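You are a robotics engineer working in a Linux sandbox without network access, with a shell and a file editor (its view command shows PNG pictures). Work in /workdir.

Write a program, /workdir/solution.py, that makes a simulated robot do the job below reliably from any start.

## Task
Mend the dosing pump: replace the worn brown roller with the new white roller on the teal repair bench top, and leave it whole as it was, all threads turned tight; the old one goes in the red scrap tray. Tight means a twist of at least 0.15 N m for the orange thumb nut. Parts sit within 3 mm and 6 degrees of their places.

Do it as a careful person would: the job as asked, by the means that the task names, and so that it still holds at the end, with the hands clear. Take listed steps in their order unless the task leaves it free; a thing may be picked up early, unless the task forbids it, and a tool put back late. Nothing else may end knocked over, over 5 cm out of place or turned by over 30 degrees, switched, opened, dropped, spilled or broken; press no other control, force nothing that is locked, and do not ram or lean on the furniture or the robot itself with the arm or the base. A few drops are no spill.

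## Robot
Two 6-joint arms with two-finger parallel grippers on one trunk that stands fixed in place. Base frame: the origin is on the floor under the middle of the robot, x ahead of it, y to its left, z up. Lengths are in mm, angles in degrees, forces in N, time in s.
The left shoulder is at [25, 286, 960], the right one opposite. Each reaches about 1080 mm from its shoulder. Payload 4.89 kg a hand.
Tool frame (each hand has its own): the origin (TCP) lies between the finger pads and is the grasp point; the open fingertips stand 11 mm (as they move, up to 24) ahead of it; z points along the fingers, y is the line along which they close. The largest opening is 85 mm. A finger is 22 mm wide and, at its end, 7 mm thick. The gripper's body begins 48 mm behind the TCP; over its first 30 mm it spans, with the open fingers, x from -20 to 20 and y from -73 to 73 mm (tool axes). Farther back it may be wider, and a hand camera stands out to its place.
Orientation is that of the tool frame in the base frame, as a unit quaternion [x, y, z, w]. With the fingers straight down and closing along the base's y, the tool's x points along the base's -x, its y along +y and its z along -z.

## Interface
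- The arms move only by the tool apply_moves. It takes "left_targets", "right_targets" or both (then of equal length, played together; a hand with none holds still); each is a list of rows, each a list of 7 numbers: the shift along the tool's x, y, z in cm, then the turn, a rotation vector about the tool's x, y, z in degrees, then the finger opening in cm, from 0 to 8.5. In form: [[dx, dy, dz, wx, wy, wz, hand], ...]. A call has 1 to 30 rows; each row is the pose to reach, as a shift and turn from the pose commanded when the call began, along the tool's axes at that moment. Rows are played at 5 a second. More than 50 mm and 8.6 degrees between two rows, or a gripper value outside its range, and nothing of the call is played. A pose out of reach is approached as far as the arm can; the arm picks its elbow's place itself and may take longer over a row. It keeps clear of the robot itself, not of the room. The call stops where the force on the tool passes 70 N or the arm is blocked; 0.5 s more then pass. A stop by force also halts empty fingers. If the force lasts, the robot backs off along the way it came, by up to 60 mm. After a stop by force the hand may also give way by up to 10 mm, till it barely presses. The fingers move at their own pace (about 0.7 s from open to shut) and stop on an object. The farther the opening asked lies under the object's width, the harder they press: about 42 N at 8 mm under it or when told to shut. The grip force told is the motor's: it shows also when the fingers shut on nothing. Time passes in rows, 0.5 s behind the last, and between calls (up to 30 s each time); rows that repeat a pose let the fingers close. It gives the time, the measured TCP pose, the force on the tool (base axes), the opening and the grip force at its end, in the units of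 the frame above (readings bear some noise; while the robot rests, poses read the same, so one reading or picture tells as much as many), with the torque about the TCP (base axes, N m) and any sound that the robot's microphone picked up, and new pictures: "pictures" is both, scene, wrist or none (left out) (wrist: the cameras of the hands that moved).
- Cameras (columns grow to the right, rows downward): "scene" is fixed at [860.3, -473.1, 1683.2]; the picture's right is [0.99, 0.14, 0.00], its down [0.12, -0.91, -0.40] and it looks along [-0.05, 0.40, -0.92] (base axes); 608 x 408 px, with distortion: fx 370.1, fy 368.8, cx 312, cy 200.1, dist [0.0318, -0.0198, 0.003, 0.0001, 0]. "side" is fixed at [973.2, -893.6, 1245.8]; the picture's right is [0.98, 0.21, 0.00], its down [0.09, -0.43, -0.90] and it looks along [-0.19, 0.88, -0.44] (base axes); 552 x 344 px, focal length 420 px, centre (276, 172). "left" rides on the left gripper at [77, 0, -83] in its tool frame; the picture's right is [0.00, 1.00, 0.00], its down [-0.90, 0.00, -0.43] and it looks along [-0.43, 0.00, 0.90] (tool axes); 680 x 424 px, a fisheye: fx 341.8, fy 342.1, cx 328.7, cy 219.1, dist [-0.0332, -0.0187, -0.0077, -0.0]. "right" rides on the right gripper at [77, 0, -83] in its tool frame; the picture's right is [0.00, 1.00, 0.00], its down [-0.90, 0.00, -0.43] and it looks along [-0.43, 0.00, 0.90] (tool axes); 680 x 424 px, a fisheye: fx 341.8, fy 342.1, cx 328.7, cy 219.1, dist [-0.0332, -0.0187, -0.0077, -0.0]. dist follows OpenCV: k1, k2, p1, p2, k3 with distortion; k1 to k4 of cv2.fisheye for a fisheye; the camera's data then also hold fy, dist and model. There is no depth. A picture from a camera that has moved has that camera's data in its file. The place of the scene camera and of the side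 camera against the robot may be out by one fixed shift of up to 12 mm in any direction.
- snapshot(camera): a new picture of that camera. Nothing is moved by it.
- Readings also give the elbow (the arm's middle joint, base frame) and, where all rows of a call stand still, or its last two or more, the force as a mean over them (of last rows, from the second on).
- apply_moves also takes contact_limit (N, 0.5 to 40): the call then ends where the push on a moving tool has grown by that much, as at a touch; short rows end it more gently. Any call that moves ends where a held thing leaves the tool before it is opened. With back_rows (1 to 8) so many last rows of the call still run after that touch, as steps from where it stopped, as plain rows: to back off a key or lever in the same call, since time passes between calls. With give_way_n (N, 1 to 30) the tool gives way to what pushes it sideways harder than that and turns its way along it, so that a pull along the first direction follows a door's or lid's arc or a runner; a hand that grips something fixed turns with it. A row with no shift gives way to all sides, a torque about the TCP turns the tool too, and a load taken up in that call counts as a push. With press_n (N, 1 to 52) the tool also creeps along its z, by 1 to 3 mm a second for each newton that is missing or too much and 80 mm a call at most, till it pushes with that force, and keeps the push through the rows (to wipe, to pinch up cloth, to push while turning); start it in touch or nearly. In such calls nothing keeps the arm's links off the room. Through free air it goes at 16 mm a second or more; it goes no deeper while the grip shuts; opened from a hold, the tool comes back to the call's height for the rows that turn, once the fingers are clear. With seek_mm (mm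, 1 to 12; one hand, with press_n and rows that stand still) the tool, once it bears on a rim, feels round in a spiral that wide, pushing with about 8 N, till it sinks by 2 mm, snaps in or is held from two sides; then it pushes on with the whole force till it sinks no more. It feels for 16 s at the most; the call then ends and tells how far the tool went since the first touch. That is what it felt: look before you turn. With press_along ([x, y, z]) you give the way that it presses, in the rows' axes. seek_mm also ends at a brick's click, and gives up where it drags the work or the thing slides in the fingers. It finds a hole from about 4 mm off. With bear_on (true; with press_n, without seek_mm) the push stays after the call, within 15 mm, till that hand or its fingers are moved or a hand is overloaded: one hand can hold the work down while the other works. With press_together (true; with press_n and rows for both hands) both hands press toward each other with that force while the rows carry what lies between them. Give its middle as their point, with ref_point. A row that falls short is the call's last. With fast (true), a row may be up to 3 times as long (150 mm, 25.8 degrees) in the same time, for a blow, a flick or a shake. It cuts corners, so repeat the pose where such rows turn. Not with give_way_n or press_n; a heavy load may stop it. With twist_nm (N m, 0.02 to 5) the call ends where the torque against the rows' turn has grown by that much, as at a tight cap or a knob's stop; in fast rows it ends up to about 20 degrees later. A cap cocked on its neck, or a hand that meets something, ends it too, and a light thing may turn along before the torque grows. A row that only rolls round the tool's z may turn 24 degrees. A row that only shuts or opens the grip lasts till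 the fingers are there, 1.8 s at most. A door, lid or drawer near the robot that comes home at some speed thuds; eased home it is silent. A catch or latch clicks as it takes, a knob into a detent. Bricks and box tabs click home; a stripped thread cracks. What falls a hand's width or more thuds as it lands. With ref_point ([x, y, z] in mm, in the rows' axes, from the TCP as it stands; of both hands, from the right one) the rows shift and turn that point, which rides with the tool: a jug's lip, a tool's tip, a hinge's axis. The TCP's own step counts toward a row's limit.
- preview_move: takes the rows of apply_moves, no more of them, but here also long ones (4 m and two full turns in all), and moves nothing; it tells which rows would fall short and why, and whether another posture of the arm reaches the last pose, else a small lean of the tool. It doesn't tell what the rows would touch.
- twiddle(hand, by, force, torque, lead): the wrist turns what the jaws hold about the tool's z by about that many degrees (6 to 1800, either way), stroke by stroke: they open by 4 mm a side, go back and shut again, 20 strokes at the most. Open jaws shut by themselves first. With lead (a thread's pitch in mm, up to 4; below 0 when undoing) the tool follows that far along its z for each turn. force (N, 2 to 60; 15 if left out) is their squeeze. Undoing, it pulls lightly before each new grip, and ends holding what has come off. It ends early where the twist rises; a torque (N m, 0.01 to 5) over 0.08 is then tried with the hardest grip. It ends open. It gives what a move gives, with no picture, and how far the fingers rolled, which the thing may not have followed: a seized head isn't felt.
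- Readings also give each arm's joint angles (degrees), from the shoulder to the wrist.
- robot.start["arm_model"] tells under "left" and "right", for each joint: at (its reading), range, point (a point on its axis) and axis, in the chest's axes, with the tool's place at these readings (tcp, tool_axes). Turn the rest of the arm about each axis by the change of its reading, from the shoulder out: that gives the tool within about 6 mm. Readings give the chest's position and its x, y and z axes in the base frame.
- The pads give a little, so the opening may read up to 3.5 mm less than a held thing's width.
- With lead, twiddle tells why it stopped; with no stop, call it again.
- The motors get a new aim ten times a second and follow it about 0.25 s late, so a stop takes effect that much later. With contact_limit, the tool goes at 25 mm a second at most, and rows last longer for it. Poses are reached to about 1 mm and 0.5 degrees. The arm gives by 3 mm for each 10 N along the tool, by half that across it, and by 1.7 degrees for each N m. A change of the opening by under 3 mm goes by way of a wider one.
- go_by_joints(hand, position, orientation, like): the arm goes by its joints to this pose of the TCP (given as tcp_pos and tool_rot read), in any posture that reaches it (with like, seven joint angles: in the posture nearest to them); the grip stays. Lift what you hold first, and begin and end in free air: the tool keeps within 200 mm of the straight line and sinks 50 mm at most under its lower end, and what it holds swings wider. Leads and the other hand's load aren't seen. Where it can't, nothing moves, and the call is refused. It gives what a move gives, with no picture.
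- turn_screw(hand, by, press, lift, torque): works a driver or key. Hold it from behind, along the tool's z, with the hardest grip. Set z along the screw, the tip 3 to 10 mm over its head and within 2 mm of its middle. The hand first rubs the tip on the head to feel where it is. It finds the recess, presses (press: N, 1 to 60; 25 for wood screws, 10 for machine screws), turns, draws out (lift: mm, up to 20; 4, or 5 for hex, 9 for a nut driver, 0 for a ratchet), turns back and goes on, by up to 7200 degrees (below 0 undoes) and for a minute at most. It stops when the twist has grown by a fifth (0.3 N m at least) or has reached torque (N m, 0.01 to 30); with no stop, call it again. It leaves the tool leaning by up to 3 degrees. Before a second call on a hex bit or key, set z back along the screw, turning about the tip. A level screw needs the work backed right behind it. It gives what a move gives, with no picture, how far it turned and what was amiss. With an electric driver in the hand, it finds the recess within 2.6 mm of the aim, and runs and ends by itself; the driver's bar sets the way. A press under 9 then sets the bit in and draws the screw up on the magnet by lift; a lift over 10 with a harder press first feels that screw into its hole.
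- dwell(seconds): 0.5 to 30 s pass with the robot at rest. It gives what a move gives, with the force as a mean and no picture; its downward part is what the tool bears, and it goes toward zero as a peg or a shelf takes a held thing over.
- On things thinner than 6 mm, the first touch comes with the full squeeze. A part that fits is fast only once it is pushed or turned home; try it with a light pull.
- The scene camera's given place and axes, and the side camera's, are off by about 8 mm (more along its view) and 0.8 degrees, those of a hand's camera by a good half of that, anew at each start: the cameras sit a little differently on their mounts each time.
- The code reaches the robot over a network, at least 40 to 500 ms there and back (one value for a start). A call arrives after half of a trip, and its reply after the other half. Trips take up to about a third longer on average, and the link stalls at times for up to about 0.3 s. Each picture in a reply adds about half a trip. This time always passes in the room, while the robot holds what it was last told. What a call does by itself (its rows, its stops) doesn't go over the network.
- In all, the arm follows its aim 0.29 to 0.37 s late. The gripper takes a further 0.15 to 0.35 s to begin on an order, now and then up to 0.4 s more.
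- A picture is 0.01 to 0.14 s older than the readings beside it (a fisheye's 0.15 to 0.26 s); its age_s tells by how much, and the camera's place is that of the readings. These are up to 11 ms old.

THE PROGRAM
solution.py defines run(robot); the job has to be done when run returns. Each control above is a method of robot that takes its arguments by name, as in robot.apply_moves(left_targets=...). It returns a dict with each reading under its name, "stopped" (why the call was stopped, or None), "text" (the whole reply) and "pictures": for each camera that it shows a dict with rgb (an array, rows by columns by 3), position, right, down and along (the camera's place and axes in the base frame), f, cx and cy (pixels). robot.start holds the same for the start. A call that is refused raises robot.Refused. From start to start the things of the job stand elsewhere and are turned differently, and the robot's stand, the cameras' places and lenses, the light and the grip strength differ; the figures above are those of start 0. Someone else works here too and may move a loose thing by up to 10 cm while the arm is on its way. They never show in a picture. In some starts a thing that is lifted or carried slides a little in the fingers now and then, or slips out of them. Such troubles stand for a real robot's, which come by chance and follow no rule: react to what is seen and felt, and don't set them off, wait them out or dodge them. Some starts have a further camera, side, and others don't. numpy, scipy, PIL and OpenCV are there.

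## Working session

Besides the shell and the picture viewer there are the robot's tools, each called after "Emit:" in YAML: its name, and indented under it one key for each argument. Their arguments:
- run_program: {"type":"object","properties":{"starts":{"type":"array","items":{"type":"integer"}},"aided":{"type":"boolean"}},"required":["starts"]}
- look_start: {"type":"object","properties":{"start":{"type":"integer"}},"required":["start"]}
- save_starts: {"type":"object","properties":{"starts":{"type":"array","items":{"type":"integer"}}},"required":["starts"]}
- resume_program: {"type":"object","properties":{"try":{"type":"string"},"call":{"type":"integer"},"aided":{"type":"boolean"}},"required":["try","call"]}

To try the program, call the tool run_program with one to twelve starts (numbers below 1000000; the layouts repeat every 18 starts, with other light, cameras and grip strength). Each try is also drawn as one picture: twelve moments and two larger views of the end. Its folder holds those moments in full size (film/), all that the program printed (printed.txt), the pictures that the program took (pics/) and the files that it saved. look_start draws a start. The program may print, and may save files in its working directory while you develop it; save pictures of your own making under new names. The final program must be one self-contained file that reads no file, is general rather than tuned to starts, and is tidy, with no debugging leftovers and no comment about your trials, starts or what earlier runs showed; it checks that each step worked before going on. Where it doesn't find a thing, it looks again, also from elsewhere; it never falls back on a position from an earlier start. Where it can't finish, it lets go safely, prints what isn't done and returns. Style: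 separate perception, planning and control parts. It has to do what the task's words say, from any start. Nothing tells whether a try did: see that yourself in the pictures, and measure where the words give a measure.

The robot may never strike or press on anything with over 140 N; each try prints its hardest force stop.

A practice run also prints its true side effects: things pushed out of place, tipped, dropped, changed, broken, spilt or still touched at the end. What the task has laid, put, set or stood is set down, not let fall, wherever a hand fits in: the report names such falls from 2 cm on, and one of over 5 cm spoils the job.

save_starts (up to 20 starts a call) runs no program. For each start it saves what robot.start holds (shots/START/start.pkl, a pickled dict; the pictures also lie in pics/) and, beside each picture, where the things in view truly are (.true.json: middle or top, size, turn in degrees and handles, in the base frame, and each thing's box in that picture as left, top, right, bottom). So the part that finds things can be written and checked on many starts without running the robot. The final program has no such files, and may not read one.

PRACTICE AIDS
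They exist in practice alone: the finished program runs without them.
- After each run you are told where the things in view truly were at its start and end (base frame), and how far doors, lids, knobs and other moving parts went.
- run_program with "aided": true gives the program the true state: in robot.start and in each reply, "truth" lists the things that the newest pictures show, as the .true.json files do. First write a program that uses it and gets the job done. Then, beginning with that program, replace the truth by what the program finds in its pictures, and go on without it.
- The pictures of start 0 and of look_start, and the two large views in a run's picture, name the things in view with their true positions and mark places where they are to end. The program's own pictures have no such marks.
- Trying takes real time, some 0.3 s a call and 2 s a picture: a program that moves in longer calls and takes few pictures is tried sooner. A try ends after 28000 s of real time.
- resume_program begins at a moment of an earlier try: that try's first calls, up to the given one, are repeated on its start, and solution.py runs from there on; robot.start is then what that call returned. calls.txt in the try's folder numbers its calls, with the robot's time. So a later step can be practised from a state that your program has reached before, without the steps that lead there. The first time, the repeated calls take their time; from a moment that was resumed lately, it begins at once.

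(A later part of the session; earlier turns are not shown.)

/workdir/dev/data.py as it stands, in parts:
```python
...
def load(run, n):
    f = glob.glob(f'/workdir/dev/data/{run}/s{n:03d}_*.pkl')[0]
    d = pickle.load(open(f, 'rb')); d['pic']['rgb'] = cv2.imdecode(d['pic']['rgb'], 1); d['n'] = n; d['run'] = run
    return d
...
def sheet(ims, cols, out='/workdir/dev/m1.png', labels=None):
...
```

View /workdir/dev/m1.png

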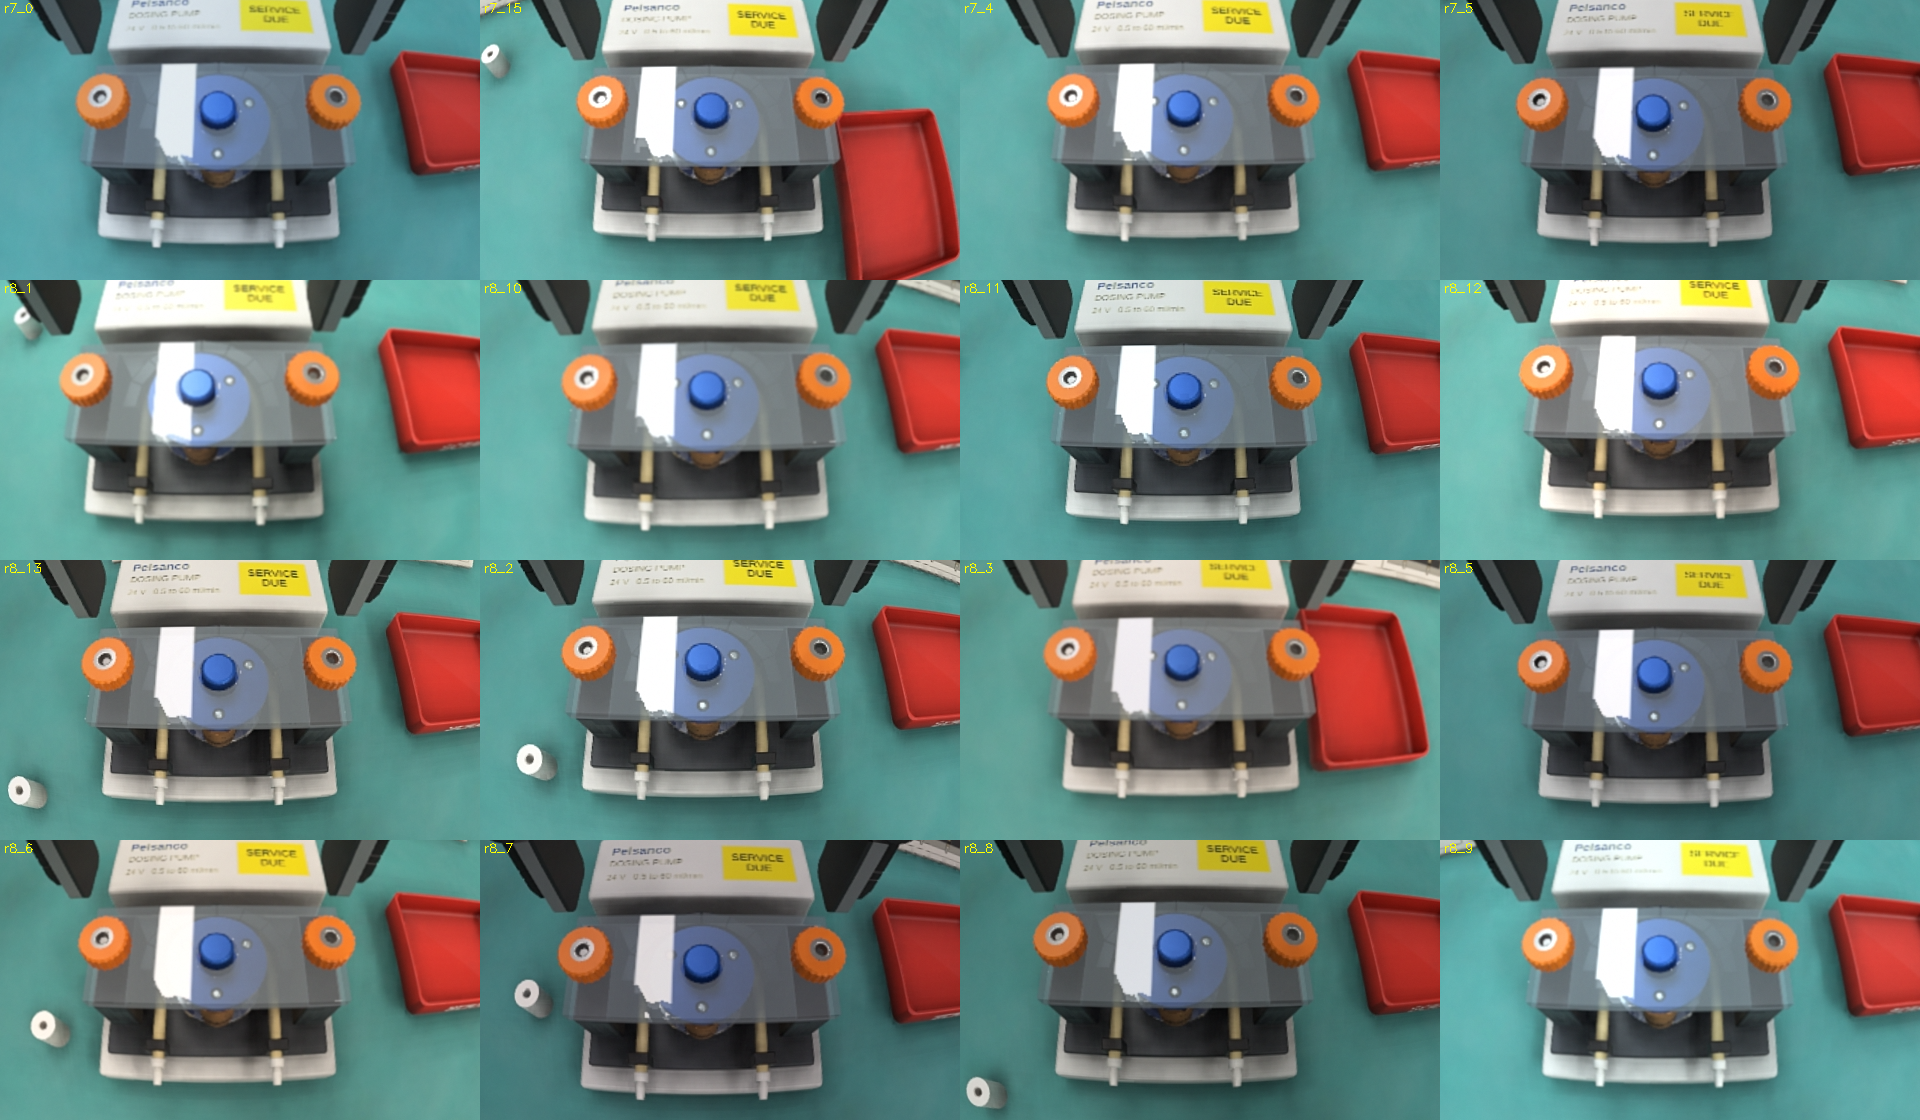

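```bash
cd /workdir; ls; ls dev dev/data; cat dev/lib0.py; cat dev/data.py
```

```text
dev
pics
runs
shots
solution.py
start0
dev:
a.py
data
data.py
exp6.py
exp7.py
exp8.py
lib0.py
m0.png
m1.png
mont.py

dev/data:
r7_0
r7_15
r7_4
r7_5
r8_1
r8_10
r8_11
r8_12
r8_13
r8_2
r8_3
r8_5
r8_6
r8_7
r8_8
r8_9
import numpy as np, cv2, pickle, time
from scipy.spatial.transform import Rotation as Rot

def down(yaw, lean=0.0):
    """Tool axes: fingers down, camera looking toward the heading yaw; lean tips the fingers toward that heading."""
    base = np.array([[-1., 0, 0], [0, 1, 0], [0, 0, -1]])
    return Rot.from_euler('z', yaw, degrees=True).as_matrix() @ Rot.from_euler('y', -lean, degrees=True).as_matrix() @ base

class Arm:
    def __init__(s, robot, side):
        s.robot, s.side = robot, side
        s.take(robot.start)
        s.p, s.R = s.mp.copy(), s.mR.copy()
        s.grip = min(85, s.width)
    def take(s, r):
        s.r = r
        s.mp = np.array(r[s.side + '_tcp_pos'], float)
        s.mR = Rot.from_quat(r[s.side + '_tool_rot']).as_matrix()
        s.width = r[s.side + '_width']
        s.F = np.array(r[s.side + '_contact_force'])
        s.T = np.array(r[s.side + '_torque'])
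    def sync(s):
        s.p, s.R = s.mp.copy(), s.mR.copy()
    def rows(s, poses):
        return [[*(s.R.T @ (p - s.p) / 10), *Rot.from_matrix(s.R.T @ R).as_rotvec(degrees=True), min(85, max(0, g)) / 10] for p, R, g in poses]
    def path(s, p, R, g, step=40, turn=8, p0=None, R0=None):
        p0 = s.p if p0 is None else p0
        R0 = s.R if R0 is None else R0
        rv = Rot.from_matrix(R0.T @ R).as_rotvec()
        n = max(1, int(np.ceil(max(np.linalg.norm(p - p0) / step, np.degrees(np.linalg.norm(rv)) / turn))))
        return [(p0 + (p - p0) * k / n, R0 @ Rot.from_rotvec(rv * k / n).as_matrix(), g) for k in range(1, n + 1)]
    def play(s, poses, **kw):
        for i in range(0, len(poses), 30):
            part = poses[i:i + 30]
            r = s.robot.apply_moves(**{s.side + '_targets': [[float(v) for v in row] for row in s.rows(part)]}, **kw)
            s.take(r)
            s.p, s.R, s.grip = np.array(part[-1][0]), part[-1][1], part[-1][2]
            if r['stopped']:
                s.sync()
                break
        return r
    def go(s, p=None, R=None, g=None, step=40, hold=0, **kw):
        p = s.p if p is None else np.array(p, float)
        R = s.R if R is None else R
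        g = s.grip if g is None else g
        ps = s.path(p, R, g, step)
        return s.play(ps + [ps[-1]] * hold, **kw)
    def show(s, tag=''):
        e = Rot.from_matrix(s.R.T @ s.mR).as_rotvec(degrees=True)
        print(tag, 't', s.r['t'], 'pos', s.mp, 'err', np.round(s.mp - s.p, 1), np.round(e, 2), 'w', s.width, 'gf', s.r[s.side + '_grasp_force'], 'F', s.F, 'T', s.T, 'stop', (s.r['stopped'] or '')[:70])

def brief(r):
    return ' | '.join(l.replace('right_','') for l in r['text'].split('\n') if not l.startswith(('left_','chest','right_elbow','right_tool','right_joint','right joints')))
def tr(r, key=''):
    t = r.get('truth')
    t = t['things'] if isinstance(t, dict) else t
    return [(x['name'], x.get('centre'), x.get('yaw'), x.get('tilt')) for x in t if key in x['name'] and 'centre' in x]
def settle(a, p, n=3):
    p = np.array(p, float)
    for i in range(n):
        e = p - a.mp
        if np.linalg.norm(e) < 0.4: break
        a.go(a.p + 0.8 * e, hold=1)
    print('   settled', np.round(p - a.mp, 1))
def snap(robot, key=None):
    r = robot.snapshot(camera='right')
    if key is not None: print('   truth', tr(r, key))
    return r

def roll(a, deg, dz=0.0, g=None, step=24, pre=0, post=0, **kw):
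    g = a.grip if g is None else g
    n = int(np.ceil(abs(deg) / step))
    rows = [[0,0,0,0,0,0,g/10]] * pre + [[0,0,dz*k/n/10,0,0,deg*k/n,g/10] for k in range(1,n+1)]
    rows += [rows[-1]] * post
    t0 = time.time(); s0 = a.r['t']
    r = a.robot.apply_moves(right_targets=rows, **kw); a.take(r)
    a.p = a.p + a.R[:,2]*dz; a.R = a.R @ Rot.from_euler('z', deg, degrees=True).as_matrix(); a.grip = g
    if r['stopped']: a.sync()
    a.show(f"roll {deg:.0f} sim {r['t']-s0:.1f} real {time.time()-t0:.1f} J7 {r['right_joint angles'][-1]}")
    return r
def grip(a, g, **kw):
    t0 = time.time(); s0 = a.r['t']
    r = a.go(g=g, **kw)
    a.show(f"grip {g:.0f} sim {r['t']-s0:.1f} real {time.time()-t0:.1f}")
import pickle, glob, cv2, numpy as np
def load(run, n):
    f = glob.glob(f'/workdir/dev/data/{run}/s{n:03d}_*.pkl')[0]
    d = pickle.load(open(f, 'rb')); d['pic']['rgb'] = cv2.imdecode(d['pic']['rgb'], 1); d['n'] = n; d['run'] = run
    return d
def find(run, tag):
    return [load(run, int(f.split('/')[-1][1:4])) for f in sorted(glob.glob(f'/workdir/dev/data/{run}/s???_{tag}.pkl'))]
def sheet(ims, cols, out='/workdir/dev/m1.png', labels=None):
    ims = [np.ascontiguousarray(i) for i in ims]
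    if labels:
        for i, l in zip(ims, labels): cv2.putText(i, str(l), (3, 12), 0, 0.42, (255, 255, 0), 1)
    h = max(i.shape[0] for i in ims); w = max(i.shape[1] for i in ims)
    ims = [cv2.copyMakeBorder(i, 0, h - i.shape[0], 0, w - i.shape[1], 0) for i in ims]
    while len(ims) % cols: ims.append(ims[0] * 0)
    cv2.imwrite(out, np.vstack([np.hstack(ims[i:i + cols]) for i in range(0, len(ims), cols)])[..., ::-1])
```

```bash
cd /workdir; cat dev/exp7.py; cat dev/exp8.py
```

```text
class Log:
    pass
def shot(robot, tag, key=None):
    r = robot.snapshot(camera='right')
    t = r['truth']; t = t['things'] if isinstance(t, dict) else t
    pic = dict(r['pictures']['right']); pic['rgb'] = cv2.imencode('.png', pic['rgb'])[1]
    SHOTS.append(tag)
    pickle.dump(dict(tag=tag, pic=pic, truth=t, p=A[0].mp.copy(), R=A[0].mR.copy(), w=A[0].width), open(f's{len(SHOTS):03d}_{tag.replace(" ","_")}.pkl', 'wb'))
    if key is not None: print('   truth', tag, tr(r, key))
    return t
SHOTS=[]; A=[]
def pos(t, name, near):
    c = [np.array(x.get('centre', x.get('top')), float) for x in t if x['name'] == name]
    return min(c, key=lambda q: np.linalg.norm(q[:2] - near[:2]))
def at(p, z): return np.array([p[0], p[1], z], float)
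def J7(a): return a.r['right_joint angles'][-1]
def turn_to(a, yaw):
    cur = np.degrees(np.arctan2(-a.R[1,0], -a.R[0,0]))
    d = -((yaw - cur + 180) % 360 - 180)
    if J7(a) + d > 172: d -= 360
    if J7(a) + d < -172: d += 360
    if abs(d) > 9: roll(a, d)
def undo(a, robot, n):
    a.go(at(n, 880), g=38); roll(a, 168 - J7(a))
    a.go(at(n, 840), step=20, hold=1); settle(a, at(n, 840))
    for i in range(9):
        a.go(g=18 if i == 0 else 20)
        roll(a, -336, dz=-336/360)
        if i >= 5:
            p = a.p.copy()
            r = a.go(p + [0,0,14], step=2.5, contact_limit=4); a.show('pull')
            if not r['stopped']: break
            a.go(p)
        roll(a, 168 - J7(a), g=34, pre=1)
    a.go(at(n, 875), g=0)
def put(a, robot, P, ztop, zlow, g, tag, key, R=None):
    a.go(at(P, a.p[2]), R); a.go(at(P, ztop), hold=1); shot(robot, tag + '_held', key); held(a, tag)
    a.go(at(P, zlow), step=1.5, contact_limit=3); a.show('set')
    a.go(g=g); a.go(a.p + [0,0,30], step=15); shot(robot, tag + '_parked30', key)
    a.go(a.p + [0,0,40]); shot(robot, tag + '_parked70')
    a.go(at(P, 880))
def insert(a, robot, P, z0, z1, tag, key):
    a.go(at(P, a.p[2])); a.go(at(P, z0), step=15, hold=1); settle(a, at(P, z0)); shot(robot, tag + '_over', key); held(a, tag)
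    r = a.go(at(a.p, z1 - 3), step=1.5, contact_limit=5); a.show(tag + ' insert'); shot(robot, tag + '_touch', key)
    if a.mp[2] > z1 + 1.5:
        t0 = time.time()
        r = robot.apply_moves(right_targets=[[0,0,0,0,0,0,a.grip/10]]*3, press_n=8, seek_mm=4); a.take(r); a.sync(); print(brief(r), time.time()-t0)
        shot(robot, tag + '_seek', key)
        if a.mp[2] > z1 + 3: raise Lost('not in')
def do_up(a, robot):
    roll(a, -168 - J7(a))
    for i in range(10):
        r = roll(a, 168 - J7(a), dz=336/360, twist_nm=0.12, pre=1 if i else 0, g=18)
        shot(robot, 'screw', 'nut')
        if r['stopped']:
            print(brief(r)); break
        if i == 0:
            p = a.p.copy()
            r = a.go(p + [0,0,4], step=1.5, contact_limit=4); a.show('pull')
            a.go(p)
        roll(a, -168 - J7(a), g=34, pre=1)
    a.go(g=0)
    if J7(a) > 100:
        roll(a, -100, g=34, pre=1); a.go(g=0)
    for k in range(8):
        r = roll(a, 3, step=1.5, post=2)
        if abs(a.T[2]) > 0.25: break
    a.go(g=40); a.go(at(a.p, 880), step=15); shot(robot, 'nut_done', 'nut')

def run(robot):
    try: job(robot)
    except Lost as e:
        a = A[0]; a.show('ABORT ' + str(e)); shot(robot, 'lost', '')
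        a.go(at(a.p, 885), g=60); shot(robot, 'lost2', ''); robot.snapshot(camera='scene')
class Lost(Exception): pass
def held(a, tag):
    if a.width < 8: raise Lost(tag)
def pick(a, robot, name, P, zg, g0, tag, up, R=None, off=np.zeros(3)):
    for k in range(3):
        t = shot(robot, tag + '_pre', name)
        if k or P[2] < 770:
            q = [x for x in t if x['name'] == name]
            if not q: raise Lost('unseen')
            q = min(q, key=lambda x: np.linalg.norm(np.array(x['centre'][:2]) - P[:2]))
            if q['tilt'] > 5 or (k and abs(q['centre'][2] - z0) > 2): raise Lost('tilted')
            P = np.array(q['centre'])
        z0 = pos(t, name, P)[2]
        G = at(P, zg) + off
        a.go(G + [0,0,25], R, g=g0, hold=1); shot(robot, tag + '_pre1')
        r = a.go(G, step=5, contact_limit=6)
        if r['stopped']: raise Lost('blocked')
        settle(a, G); shot(robot, tag + '_pre2'); grip(a, 0); shot(robot, tag + '_grip', name)
        r = a.go(a.p + [0,0,up], step=5, contact_limit=8); a.show(tag + ' up'); shot(robot, tag + '_lifted', name)
        if a.width > 8: return
        a.go(G + [0,0,up], g=g0)
    raise Lost('pick')
def job(robot):
    T0 = time.time(); print('wall', T0 % 10000)
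    a = Arm(robot, 'right'); A.append(a)
    t = robot.start['truth']; t = t['things'] if isinstance(t, dict) else t
    c = pos(t, 'blue rotor disc', a.p) + [0, .3, 0]
    u = np.array([.7071, -.7071, 0]); v = np.array([.7071, .7071, 0])
    a.go(at(c - 40*v, 980), down(45), hold=1); shot(robot, 'pump_high')
    for y in (45, 135, -45, -135):
        a.go(at(c, 885)); turn_to(a, y); a.go(at(c, 885), down(y), hold=1); shot(robot, 'pump')
    N = [c - 56*u, c + 56*u]
    PN = [c - 130*v - 10*u, c - 130*v + 70*u]; PC = c - 205*v + 60*u; PD = c - 130*v + 145*u
    for n, P in zip(N, PN):
        undo(a, robot, n); turn_to(a, 45); shot(robot, 'nut_lifted', 'nut')
        put(a, robot, P, 776, 755, 45, 'nut', 'nut', down(45))
    print('nuts off', time.time() - T0)
    a.go(at(c, 885), down(45), hold=1); shot(robot, 'nonuts')
    turn_to(a, -45); a.go(at(c, 860), down(-45), g=72, hold=1); pick(a, robot, 'clear pump cover', c, 826.5, 72, 'cover', 30)
    put(a, robot, PC, 775, 750, 72, 'cover', 'cover')
    turn_to(a, 45); a.go(at(PC, 830), down(45), hold=1); shot(robot, 'cover_side'); a.go(at(PC, 880))
    a.go(at(c, 885), down(45), hold=1, g=40); shot(robot, 'nocover')
    a.go(at(c, 855), hold=1); pick(a, robot, 'blue rotor disc', c, 831, 40, 'disc', 35)
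    put(a, robot, PD, 785, 760, 40, 'disc', 'disc')
    a.go(at(c, 885), down(45), hold=1, g=34); shot(robot, 'nodisc')
    w = c - 19*v
    a.go(at(w, 850), hold=1); shot(robot, 'worn_pre')
    L = down(45, 22); pick(a, robot, 'worn brown roller', w, 790, 34, 'worn', 45, L, -16*L[:,2]); t = shot(robot, 'worn_lifted2')
    S = pos(t, 'scrap', c); d = S - [60,-420,0]; d[2] = 0; d /= np.linalg.norm(d)
    L = down(np.degrees(np.arctan2(d[1], d[0])), 22); G = at(S - 15*d, 761) - 16*L[:,2]
    a.go(at(c - 50*v + 100*u, 860), L); a.go(G + [0,0,45], hold=1); a.show('over tray'); shot(robot, 'tray_over', 'worn'); held(a, 'worn')
    a.go(G + [0,0,10]); a.go(G - [0,0,8], step=1.5, contact_limit=3); a.show('tray set'); a.go(g=32)
    a.go(a.p + [0,0,45] - 20*d, step=15); shot(robot, 'tray_done', 'worn'); a.go(at(c - 50*v + 100*u, 880))
    a.go(at(c, 885), down(45), hold=1, g=40); t = shot(robot, 'noworn')
    a.go(at(w, 850), hold=1); shot(robot, 'pin')
    a.go(at(c, 885))
    print('stripped', time.time() - T0)
    r = robot.snapshot(camera='scene'); t = r['truth']; t = t['things'] if isinstance(t, dict) else t
    W = [np.array(x['centre']) for x in t if x['name'] == 'white roller' and x['centre'][2] < 770][0]
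    a.go(at(W, 880)); a.go(at(W, 815), hold=1); pick(a, robot, 'white roller', W, 774, 40, 'white', 20)
    a.go(at(a.p, 865), step=20)
    insert(a, robot, w, 843, 807, 'white', 'white')
    a.go(g=32); a.go(at(w, 850), step=15); shot(robot, 'white_in', 'white'); a.go(at(c, 885), hold=1); shot(robot, 'white_in2')
    for name, P, zg, g0, z0, z1, yaw in (('blue rotor disc', PD, 772, 40, 842, 831, 45), ('clear pump cover', PC, 761.5, 72, 852, 826.5, -45)):
        a.go(at(P, 880), g=g0); turn_to(a, yaw); a.go(at(P, 815), down(yaw), hold=1); pick(a, robot, name, at(P, 745), zg, g0, name, 20)
        a.go(at(a.p, 865), step=20)
        insert(a, robot, c, z0, z1, name, name)
        a.go(g=g0); a.go(at(c, 885), step=15, hold=1); shot(robot, name + '_in', name)
    print('cover on', time.time() - T0)
    for n, P in zip(N, PN):
        a.go(at(P, 880), g=45); turn_to(a, -135 - 20); a.go(at(P, 805), hold=1); pick(a, robot, 'orange thumb nut', at(P, 745), 766, 45, 'nut', 20)
        a.go(at(a.p, 870), step=20)
        insert(a, robot, n, 857, 846, 'nut', 'nut')
        do_up(a, robot)
    turn_to(a, 45); a.go(at(c, 885), down(45), hold=1); shot(robot, 'end', '')
    print('end', time.time() - T0)

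class Log:
    pass
def shot(robot, tag, key=None):
    r = robot.snapshot(camera='right')
    t = r['truth']; t = t['things'] if isinstance(t, dict) else t
    pic = dict(r['pictures']['right']); pic['rgb'] = cv2.imencode('.png', pic['rgb'])[1]
    SHOTS.append(tag)
    pickle.dump(dict(tag=tag, pic=pic, truth=t, p=A[0].mp.copy(), R=A[0].mR.copy(), w=A[0].width), open(f's{len(SHOTS):03d}_{tag.replace(" ","_")}.pkl', 'wb'))
    if key is not None: print('   truth', tag, tr(r, key))
    return t
SHOTS=[]; A=[]
def pos(t, name, near):
    c = [np.array(x.get('centre', x.get('top')), float) for x in t if x['name'] == name]
    return min(c, key=lambda q: np.linalg.norm(q[:2] - near[:2]))
def at(p, z): return np.array([p[0], p[1], z], float)
def J7(a): return a.r['right_joint angles'][-1]
def turn_to(a, yaw):
    cur = np.degrees(np.arctan2(-a.R[1,0], -a.R[0,0]))
    d = -((yaw - cur + 180) % 360 - 180)
    if J7(a) + d > 172: d -= 360
    if J7(a) + d < -172: d += 360
    if abs(d) > 9: roll(a, d)
def undo(a, robot, n):
    a.go(at(n, 880), g=38); roll(a, 168 - J7(a))
    a.go(at(n, 840), step=20, hold=1); settle(a, at(n, 840))
    for i in range(9):
        a.go(g=18 if i == 0 else 20)
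        roll(a, -336, dz=-336/360)
        if i >= 5:
            p = a.p.copy()
            r = a.go(p + [0,0,14], step=2.5, contact_limit=4); a.show('pull')
            if not r['stopped']: break
            a.go(p)
        roll(a, 168 - J7(a), g=34, pre=1)
    a.go(at(n, 875), g=0)
def put(a, robot, P, ztop, zlow, g, tag, key, R=None):
    a.go(at(P, a.p[2]), R); a.go(at(P, ztop), hold=1); shot(robot, tag + '_held', key); held(a, tag)
    a.go(at(P, zlow), step=1.5, contact_limit=3); a.show('set')
    a.go(g=g); a.go(a.p + [0,0,30], step=15); shot(robot, tag + '_parked30', key)
    a.go(a.p + [0,0,40]); shot(robot, tag + '_parked70')
    a.go(at(P, 880))
def insert(a, robot, P, z0, z1, tag, key):
    a.go(at(P, a.p[2])); a.go(at(P, z0), step=15, hold=1); settle(a, at(P, z0)); shot(robot, tag + '_over', key); held(a, tag)
    r = a.go(at(a.p, z1 - 3), step=1.5, contact_limit=5); a.show(tag + ' insert'); shot(robot, tag + '_touch', key)
    if a.mp[2] > z1 + 1.5:
        t0 = time.time()
        r = robot.apply_moves(right_targets=[[0,0,0,0,0,0,a.grip/10]]*3, press_n=8, seek_mm=4); a.take(r); a.sync(); print(brief(r), time.time()-t0)
        shot(robot, tag + '_seek', key)
        if a.mp[2] > z1 + 3: raise Lost('not in')
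def do_up(a, robot):
    roll(a, -168 - J7(a))
    for i in range(10):
        r = roll(a, 168 - J7(a), dz=336/360, twist_nm=0.12, pre=1 if i else 0, g=18)
        shot(robot, 'screw', 'nut')
        if r['stopped']:
            print(brief(r)); break
        if i == 0:
            p = a.p.copy()
            r = a.go(p + [0,0,4], step=1.5, contact_limit=4); a.show('pull')
            a.go(p)
        roll(a, -168 - J7(a), g=34, pre=1)
    a.go(g=0)
    if J7(a) > 100:
        roll(a, -100, g=34, pre=1); a.go(g=0)
    for k in range(8):
        r = roll(a, 3, step=1.5, post=2)
        if abs(a.T[2]) > 0.25: break
    a.go(g=40); a.go(at(a.p, 880), step=15); shot(robot, 'nut_done', 'nut')

def run(robot):
    try: job(robot)
    except Lost as e:
        a = A[0]; a.show('ABORT ' + str(e)); shot(robot, 'lost')
        a.go(at(a.p, 885), g=60); shot(robot, 'lost2'); robot.snapshot(camera='scene')
class Lost(Exception): pass
def held(a, tag):
    if a.width < 8: raise Lost(tag)
def pick(a, robot, name, P, zg, g0, tag, up, R=None, off=np.zeros(3)):
    for k in range(3):
        t = shot(robot, tag + '_pre', name)
        if k or P[2] < 770:
            q = [x for x in t if x['name'] == name]
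            if not q: raise Lost('unseen')
            q = min(q, key=lambda x: np.linalg.norm(np.array(x['centre'][:2]) - P[:2]))
            if q['tilt'] > 5 or (k and abs(q['centre'][2] - z0) > 2): raise Lost('tilted')
            P = np.array(q['centre'])
        z0 = pos(t, name, P)[2]
        G = at(P, zg) + off
        a.go(G + [0,0,25], R, g=g0, hold=1); shot(robot, tag + '_pre1')
        r = a.go(G, step=5, contact_limit=6)
        if r['stopped']: raise Lost('blocked')
        settle(a, G); shot(robot, tag + '_pre2'); grip(a, 0); shot(robot, tag + '_grip', name)
        r = a.go(a.p + [0,0,up], step=5, contact_limit=8); a.show(tag + ' up'); shot(robot, tag + '_lifted', name)
        if a.width > 8: return
        a.go(G + [0,0,up], g=g0)
    raise Lost('pick')
def job(robot):
    T0 = time.time()
    l = Arm(robot, 'left'); l.go([480, 430, 1080]); 
    a = Arm(robot, 'right'); A.append(a)
    t = robot.start['truth']; t = t['things'] if isinstance(t, dict) else t
    c = pos(t, 'blue rotor disc', a.p) + [0, .3, 0]
    W = [np.array(x['centre']) for x in t if x['name'] == 'white roller' and x['centre'][2] < 770][0]
    u = np.array([.7071, -.7071, 0]); v = np.array([.7071, .7071, 0])
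    a.go(at(c - 40*v, 980), down(45), hold=1); shot(robot, 'pump_high')
    for y in (45, 135, -45, -135):
        a.go(at(c, 885)); turn_to(a, y); a.go(at(c, 885), down(y), hold=1); shot(robot, 'pump')
    turn_to(a, 45)
    def loose(t):
        q = [x for x in t if x['name'] == 'white roller' and np.linalg.norm(np.array(x['centre'][:2]) - c[:2]) > 25]
        return q[0] if q else None
    for k in range(5):
        d = W - [60,-420,0]; lean = 22 if np.hypot(d[0], d[1]) > 890 else 0
        R = down(45, lean); off = -16*R[:,2]
        a.go(at(W, 870) + off - 20*v, R, g=40); a.go(at(W, 800) + off, hold=1); q = loose(shot(robot, 'white_pre'))
        if q is None: raise Lost('unseen')
        if np.linalg.norm(q['centre'] - W) > 3: print('EV moved', k, W, q)
        W = np.array(q['centre'])
        if q['tilt'] > 5: raise Lost('lying')
        a.go(at(W, 783) + off); q = loose(shot(robot, 'white_pre1'))
        if np.linalg.norm(q['centre'] - W) > 3: print('EV moved late', k, W, q); W = np.array(q['centre']); continue
        a.go(at(W, 758) + off, step=10, hold=1); a.go(g=0); q0 = loose(shot(robot, 'white_grip'))
        if np.linalg.norm(q0['centre'] - W) > 3: print('EV moved very late', k, W, q0)
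        o0 = a.mR.T @ (q0['centre'] - a.mp)
        P = c - 150*v + (k % 2) * 60*u - 40*u
        ok = True
        for name, p, st in (('up', at(a.p, 865), 20), ('across', at(P, 865), 40), ('down', at(P, 785), 20)):
            r = a.go(p, step=st); q = loose(shot(robot, 'white_' + name))
            o = a.mR.T @ (q['centre'] - a.mp) if q else None
            if r['stopped'] or q is None or np.linalg.norm(o - o0) > 1.6 or q['tilt'] > 2 or a.width < 8:
                print('EV', k, name, 'tcp', a.mp, 'w', a.width, 'shift', None if o is None else np.round(o - o0, 1), q and (q['centre'], q['tilt']), r['stopped'], r.get('sound'))
                if o is not None: o0 = o
            if a.width < 8: ok = False; break
        if ok:
            a.go(at(P, 760), step=2, contact_limit=3); a.go(g=40)
        a.go(at(a.p, 870), g=40); q = loose(shot(robot, 'white_left'))
        if q is None: raise Lost('unseen')
        if not ok: print('EV rest', q)
        W = np.array(q['centre'])
        if q['tilt'] > 5:
            for y in (45, 135): a.go(at(W, 830), down(y)); shot(robot, 'white_lying')
            raise Lost('lying')
    print('EV end', time.time() - T0)
```

View /workdir/start0/pics/000_scene.png

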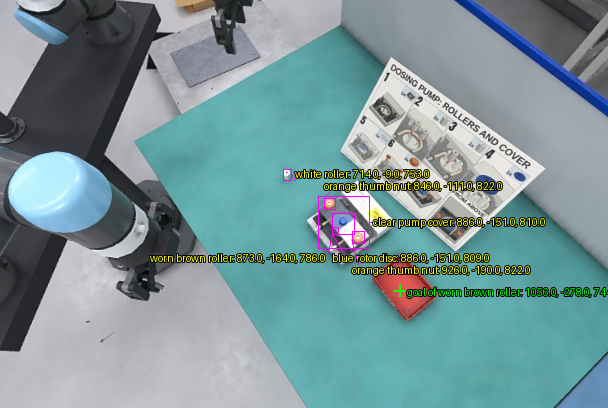

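```bash
cd /workdir/dev; cat > a.py <<'E'
from data import *
ims=[];L=[]
for n in (1,2,3,14,24,33):
    d=load('r7_0',n); ims.append(d['pic']['rgb'][::-1,::-1]); L.append(f"{n} {d['tag']}")
sheet(ims,2,labels=L)
d=load('r7_0',1)
print({k:v for k,v in d['pic'].items() if k!='rgb'})
for t in d['truth']: print(t)
E
python3 a.py; python3 -c "
import pickle
s=pickle.load(open('/workdir/shots/0/start.pkl','rb'))
print(s.keys()); print(s['arm_model']); print({k:v for k,v in s['pictures']['scene'].items() if k!='rgb'}); print(s['text'])"
```

```text
{'position': array([ 804. , -232.6, 1062.2]), 'right': array([-0.707 ,  0.7072, -0.001 ]), 'down': array([0.6379, 0.6383, 0.4308]), 'along': array([ 0.3053,  0.304 , -0.9024]), 'f': 341.8, 'cx': 328.7, 'cy': 219.1, 'fy': 342.1, 'dist': array([-0.0332, -0.0187, -0.0077, -0.    ]), 'model': 'fisheye', 'age_s': 0.192}
{'name': 'white roller', 'centre': [714.0, -9.0, 753.0], 'size': [20.0, 19.0, 26.0], 'yaw': -55.0, 'tilt': 0, 'foot_top_z': [740.0, 766.0]}
{'name': 'white roller', 'centre': [904.0, -156.0, 786.0], 'size': [20.0, 19.0, 26.0], 'yaw': -45.0, 'tilt': 0, 'foot_top_z': [773.0, 799.0]}
{'name': 'blue rotor disc', 'centre': [886.0, -151.0, 809.0], 'size': [54.0, 53.0, 20.0], 'yaw': -45.0, 'tilt': 0, 'foot_top_z': [799.0, 819.0]}
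{'name': 'clear pump cover', 'centre': [886.0, -151.0, 810.0], 'size': [136.0, 56.0, 9.0], 'yaw': -45.0, 'tilt': 0, 'foot_top_z': [805.0, 814.0]}
{'name': 'orange thumb nut', 'centre': [846.0, -111.0, 822.0], 'size': [26.0, 25.0, 15.0], 'yaw': -45.0, 'tilt': 0, 'foot_top_z': [814.0, 829.0]}
{'name': 'orange thumb nut', 'centre': [926.0, -190.0, 822.0], 'size': [26.0, 25.0, 15.0], 'yaw': -45.0, 'tilt': 0, 'foot_top_z': [814.0, 829.0]}
{'name': 'worn brown roller', 'centre': [873.0, -164.0, 786.0], 'size': [20.0, 19.0, 26.0], 'yaw': -45.0, 'tilt': 0, 'foot_top_z': [773.0, 799.0]}
{'name': 'scrap', 'top': [1056.0, -278.0, 744.0], 'size': [124.0, 94.0], 'yaw': -45.0}
{'name': 'dosing pump', 'centre': [903.0, -134.0, 783.0], 'size': [150.0, 177.0, 86.0], 'yaw': -45.0, 'tilt': 0, 'foot_top_z': [740.0, 826.0]}
{'name': 'red scrap tray', 'centre': [1056.0, -278.0, 753.0], 'size': [130.0, 100.0, 26.0], 'yaw': -45.0, 'tilt': 0, 'foot_top_z': [740.0, 766.0]}
{'name': 'leaflet', 'centre': [1080.0, 38.0, 873.0], 'size': [420.0, 193.0, 265.0], 'yaw': -38.0, 'tilt': 0, 'foot_top_z': [740.0, 1005.0]}
dict_keys(['stopped', 'text', 't', 'left_tcp_pos', 'left_tool_rot', 'left_contact_force', 'left_torque', 'left_width', 'left_grasp_force', 'left_joint angles', 'left_elbow', 'right_tcp_pos', 'right_tool_rot', 'right_contact_force', 'right_torque', 'right_width', 'right_grasp_force', 'right_joint angles', 'right_elbow', 'chest position', 'chest axes', 'pictures', 'arm_model'])
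{'left': {'at': [14.66, 14.34, 0.0, 79.9, 94.35, 90.04, 14.61], 'range': [[-170.0, 170.0], [-95.0, 112.0], [0.0, 0.0], [2.0, 164.0], [-66.0, 273.0], [-170.0, 170.0], [-175.0, 175.0]], 'point': [[60.0, 420.0, 0.0], [25.1, 286.5, 0.0], [25.1, 286.5, 0.0], [160.1, 386.6, 411.8], [538.3, 287.7, 382.7], [506.2, 164.8, 382.7], [603.1, 139.5, 282.9]], 'axis': [[0.0, 0.0, -1.0], [0.253, 0.9675, 0.0], [0.0, 0.0, 0.0], [0.253, 0.9675, 0.0], [-0.253, -0.9675, 0.0], [0.9675, -0.253, 0.0018], [-0.0019, -0.0002, 1.0]], 'slides': [False, False, False, False, False, False, False], 'tcp': [603.4, 139.5, 140.9], 'tool_axes': [[-1.0, 0.0009, -0.0019], [0.0009, 1.0, 0.0002], [0.0019, 0.0002, -1.0]]}, 'right': {'at': [-7.71, 3.78, 0.0, 96.64, 100.45, 89.97, -7.69], 'range': [[-170.0, 170.0], [-95.0, 112.0], [0.0, 0.0], [2.0, 164.0], [-66.0, 273.0], [-170.0, 170.0], [-175.0, 175.0]], 'point': [[60.0, -420.0, 0.0], [78.5, -283.2, 0.0], [78.5, -283.2, 0.0], [88.7, -416.8, 424.1], [470.8, -468.6, 353.2], [487.8, -342.7, 353.2], [587.0, -356.1, 253.2]], 'axis': [[0.0, 0.0, 1.0], [0.1342, 0.991, 0.0], [0.0, 0.0, 0.0], [0.1342, 0.991, 0.0], [-0.1342, -0.991, 0.0], [-0.991, 0.1342, -0.0006], [0.0006, 0.0004, -1.0]], 'slides': [False, False, False, False, False, False, False], 'tcp': [587.1, -356.0, 111.2], 'tool_axes': [[-1.0, 0.0004, -0.0006], [0.0004, 1.0, 0.0004], [0.0006, 0.0004, -1.0]]}}
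{'position': array([ 860.3, -473.1, 1683.2]), 'right': array([0.9907, 0.136 , 0.    ]), 'down': array([ 0.1245, -0.9071, -0.4021]), 'along': array([-0.0547,  0.3984, -0.9156]), 'f': 370.1, 'cx': 312.0, 'cy': 200.1, 'fy': 368.8, 'dist': array([ 0.0318, -0.0198,  0.003 ,  0.0001,  0.    ]), 'model': 'radial', 'age_s': 0.098}
t: 0.0
left_tcp_pos: [603.5, 139.5, 1100.8]
left_tool_rot: [0.001, 1.0, 0.0, 0.001]
left_contact_force: [0.1, 0.4, -0.3]
left_torque: [0.0, 0.03, -0.03]
left_width: 85.3
left_grasp_force: 0.0
left_joint angles: [14.7, 14.3, 0.0, 79.9, 94.3, 90.0, 14.6]
left_elbow: [161.2, 387.5, 1371.0]
right_tcp_pos: [587.0, -356.0, 1071.2]
right_tool_rot: [0.0, 1.0, 0.0, 0.0]
right_contact_force: [0.5, 0.8, -1.3]
right_torque: [-0.01, 0.02, 0.01]
right_width: 85.1
right_grasp_force: 0.1
right_joint angles: [-7.7, 3.8, 0.0, 96.6, 100.5, 90.0, -7.7]
right_elbow: [90.8, -415.1, 1385.2]
chest position: [0.0, 0.2, 960.0]
chest axes: [[1.0, -0.0002, 0.0], [0.0002, 1.0, 0.0], [0.0, 0.0, 1.0]]
```

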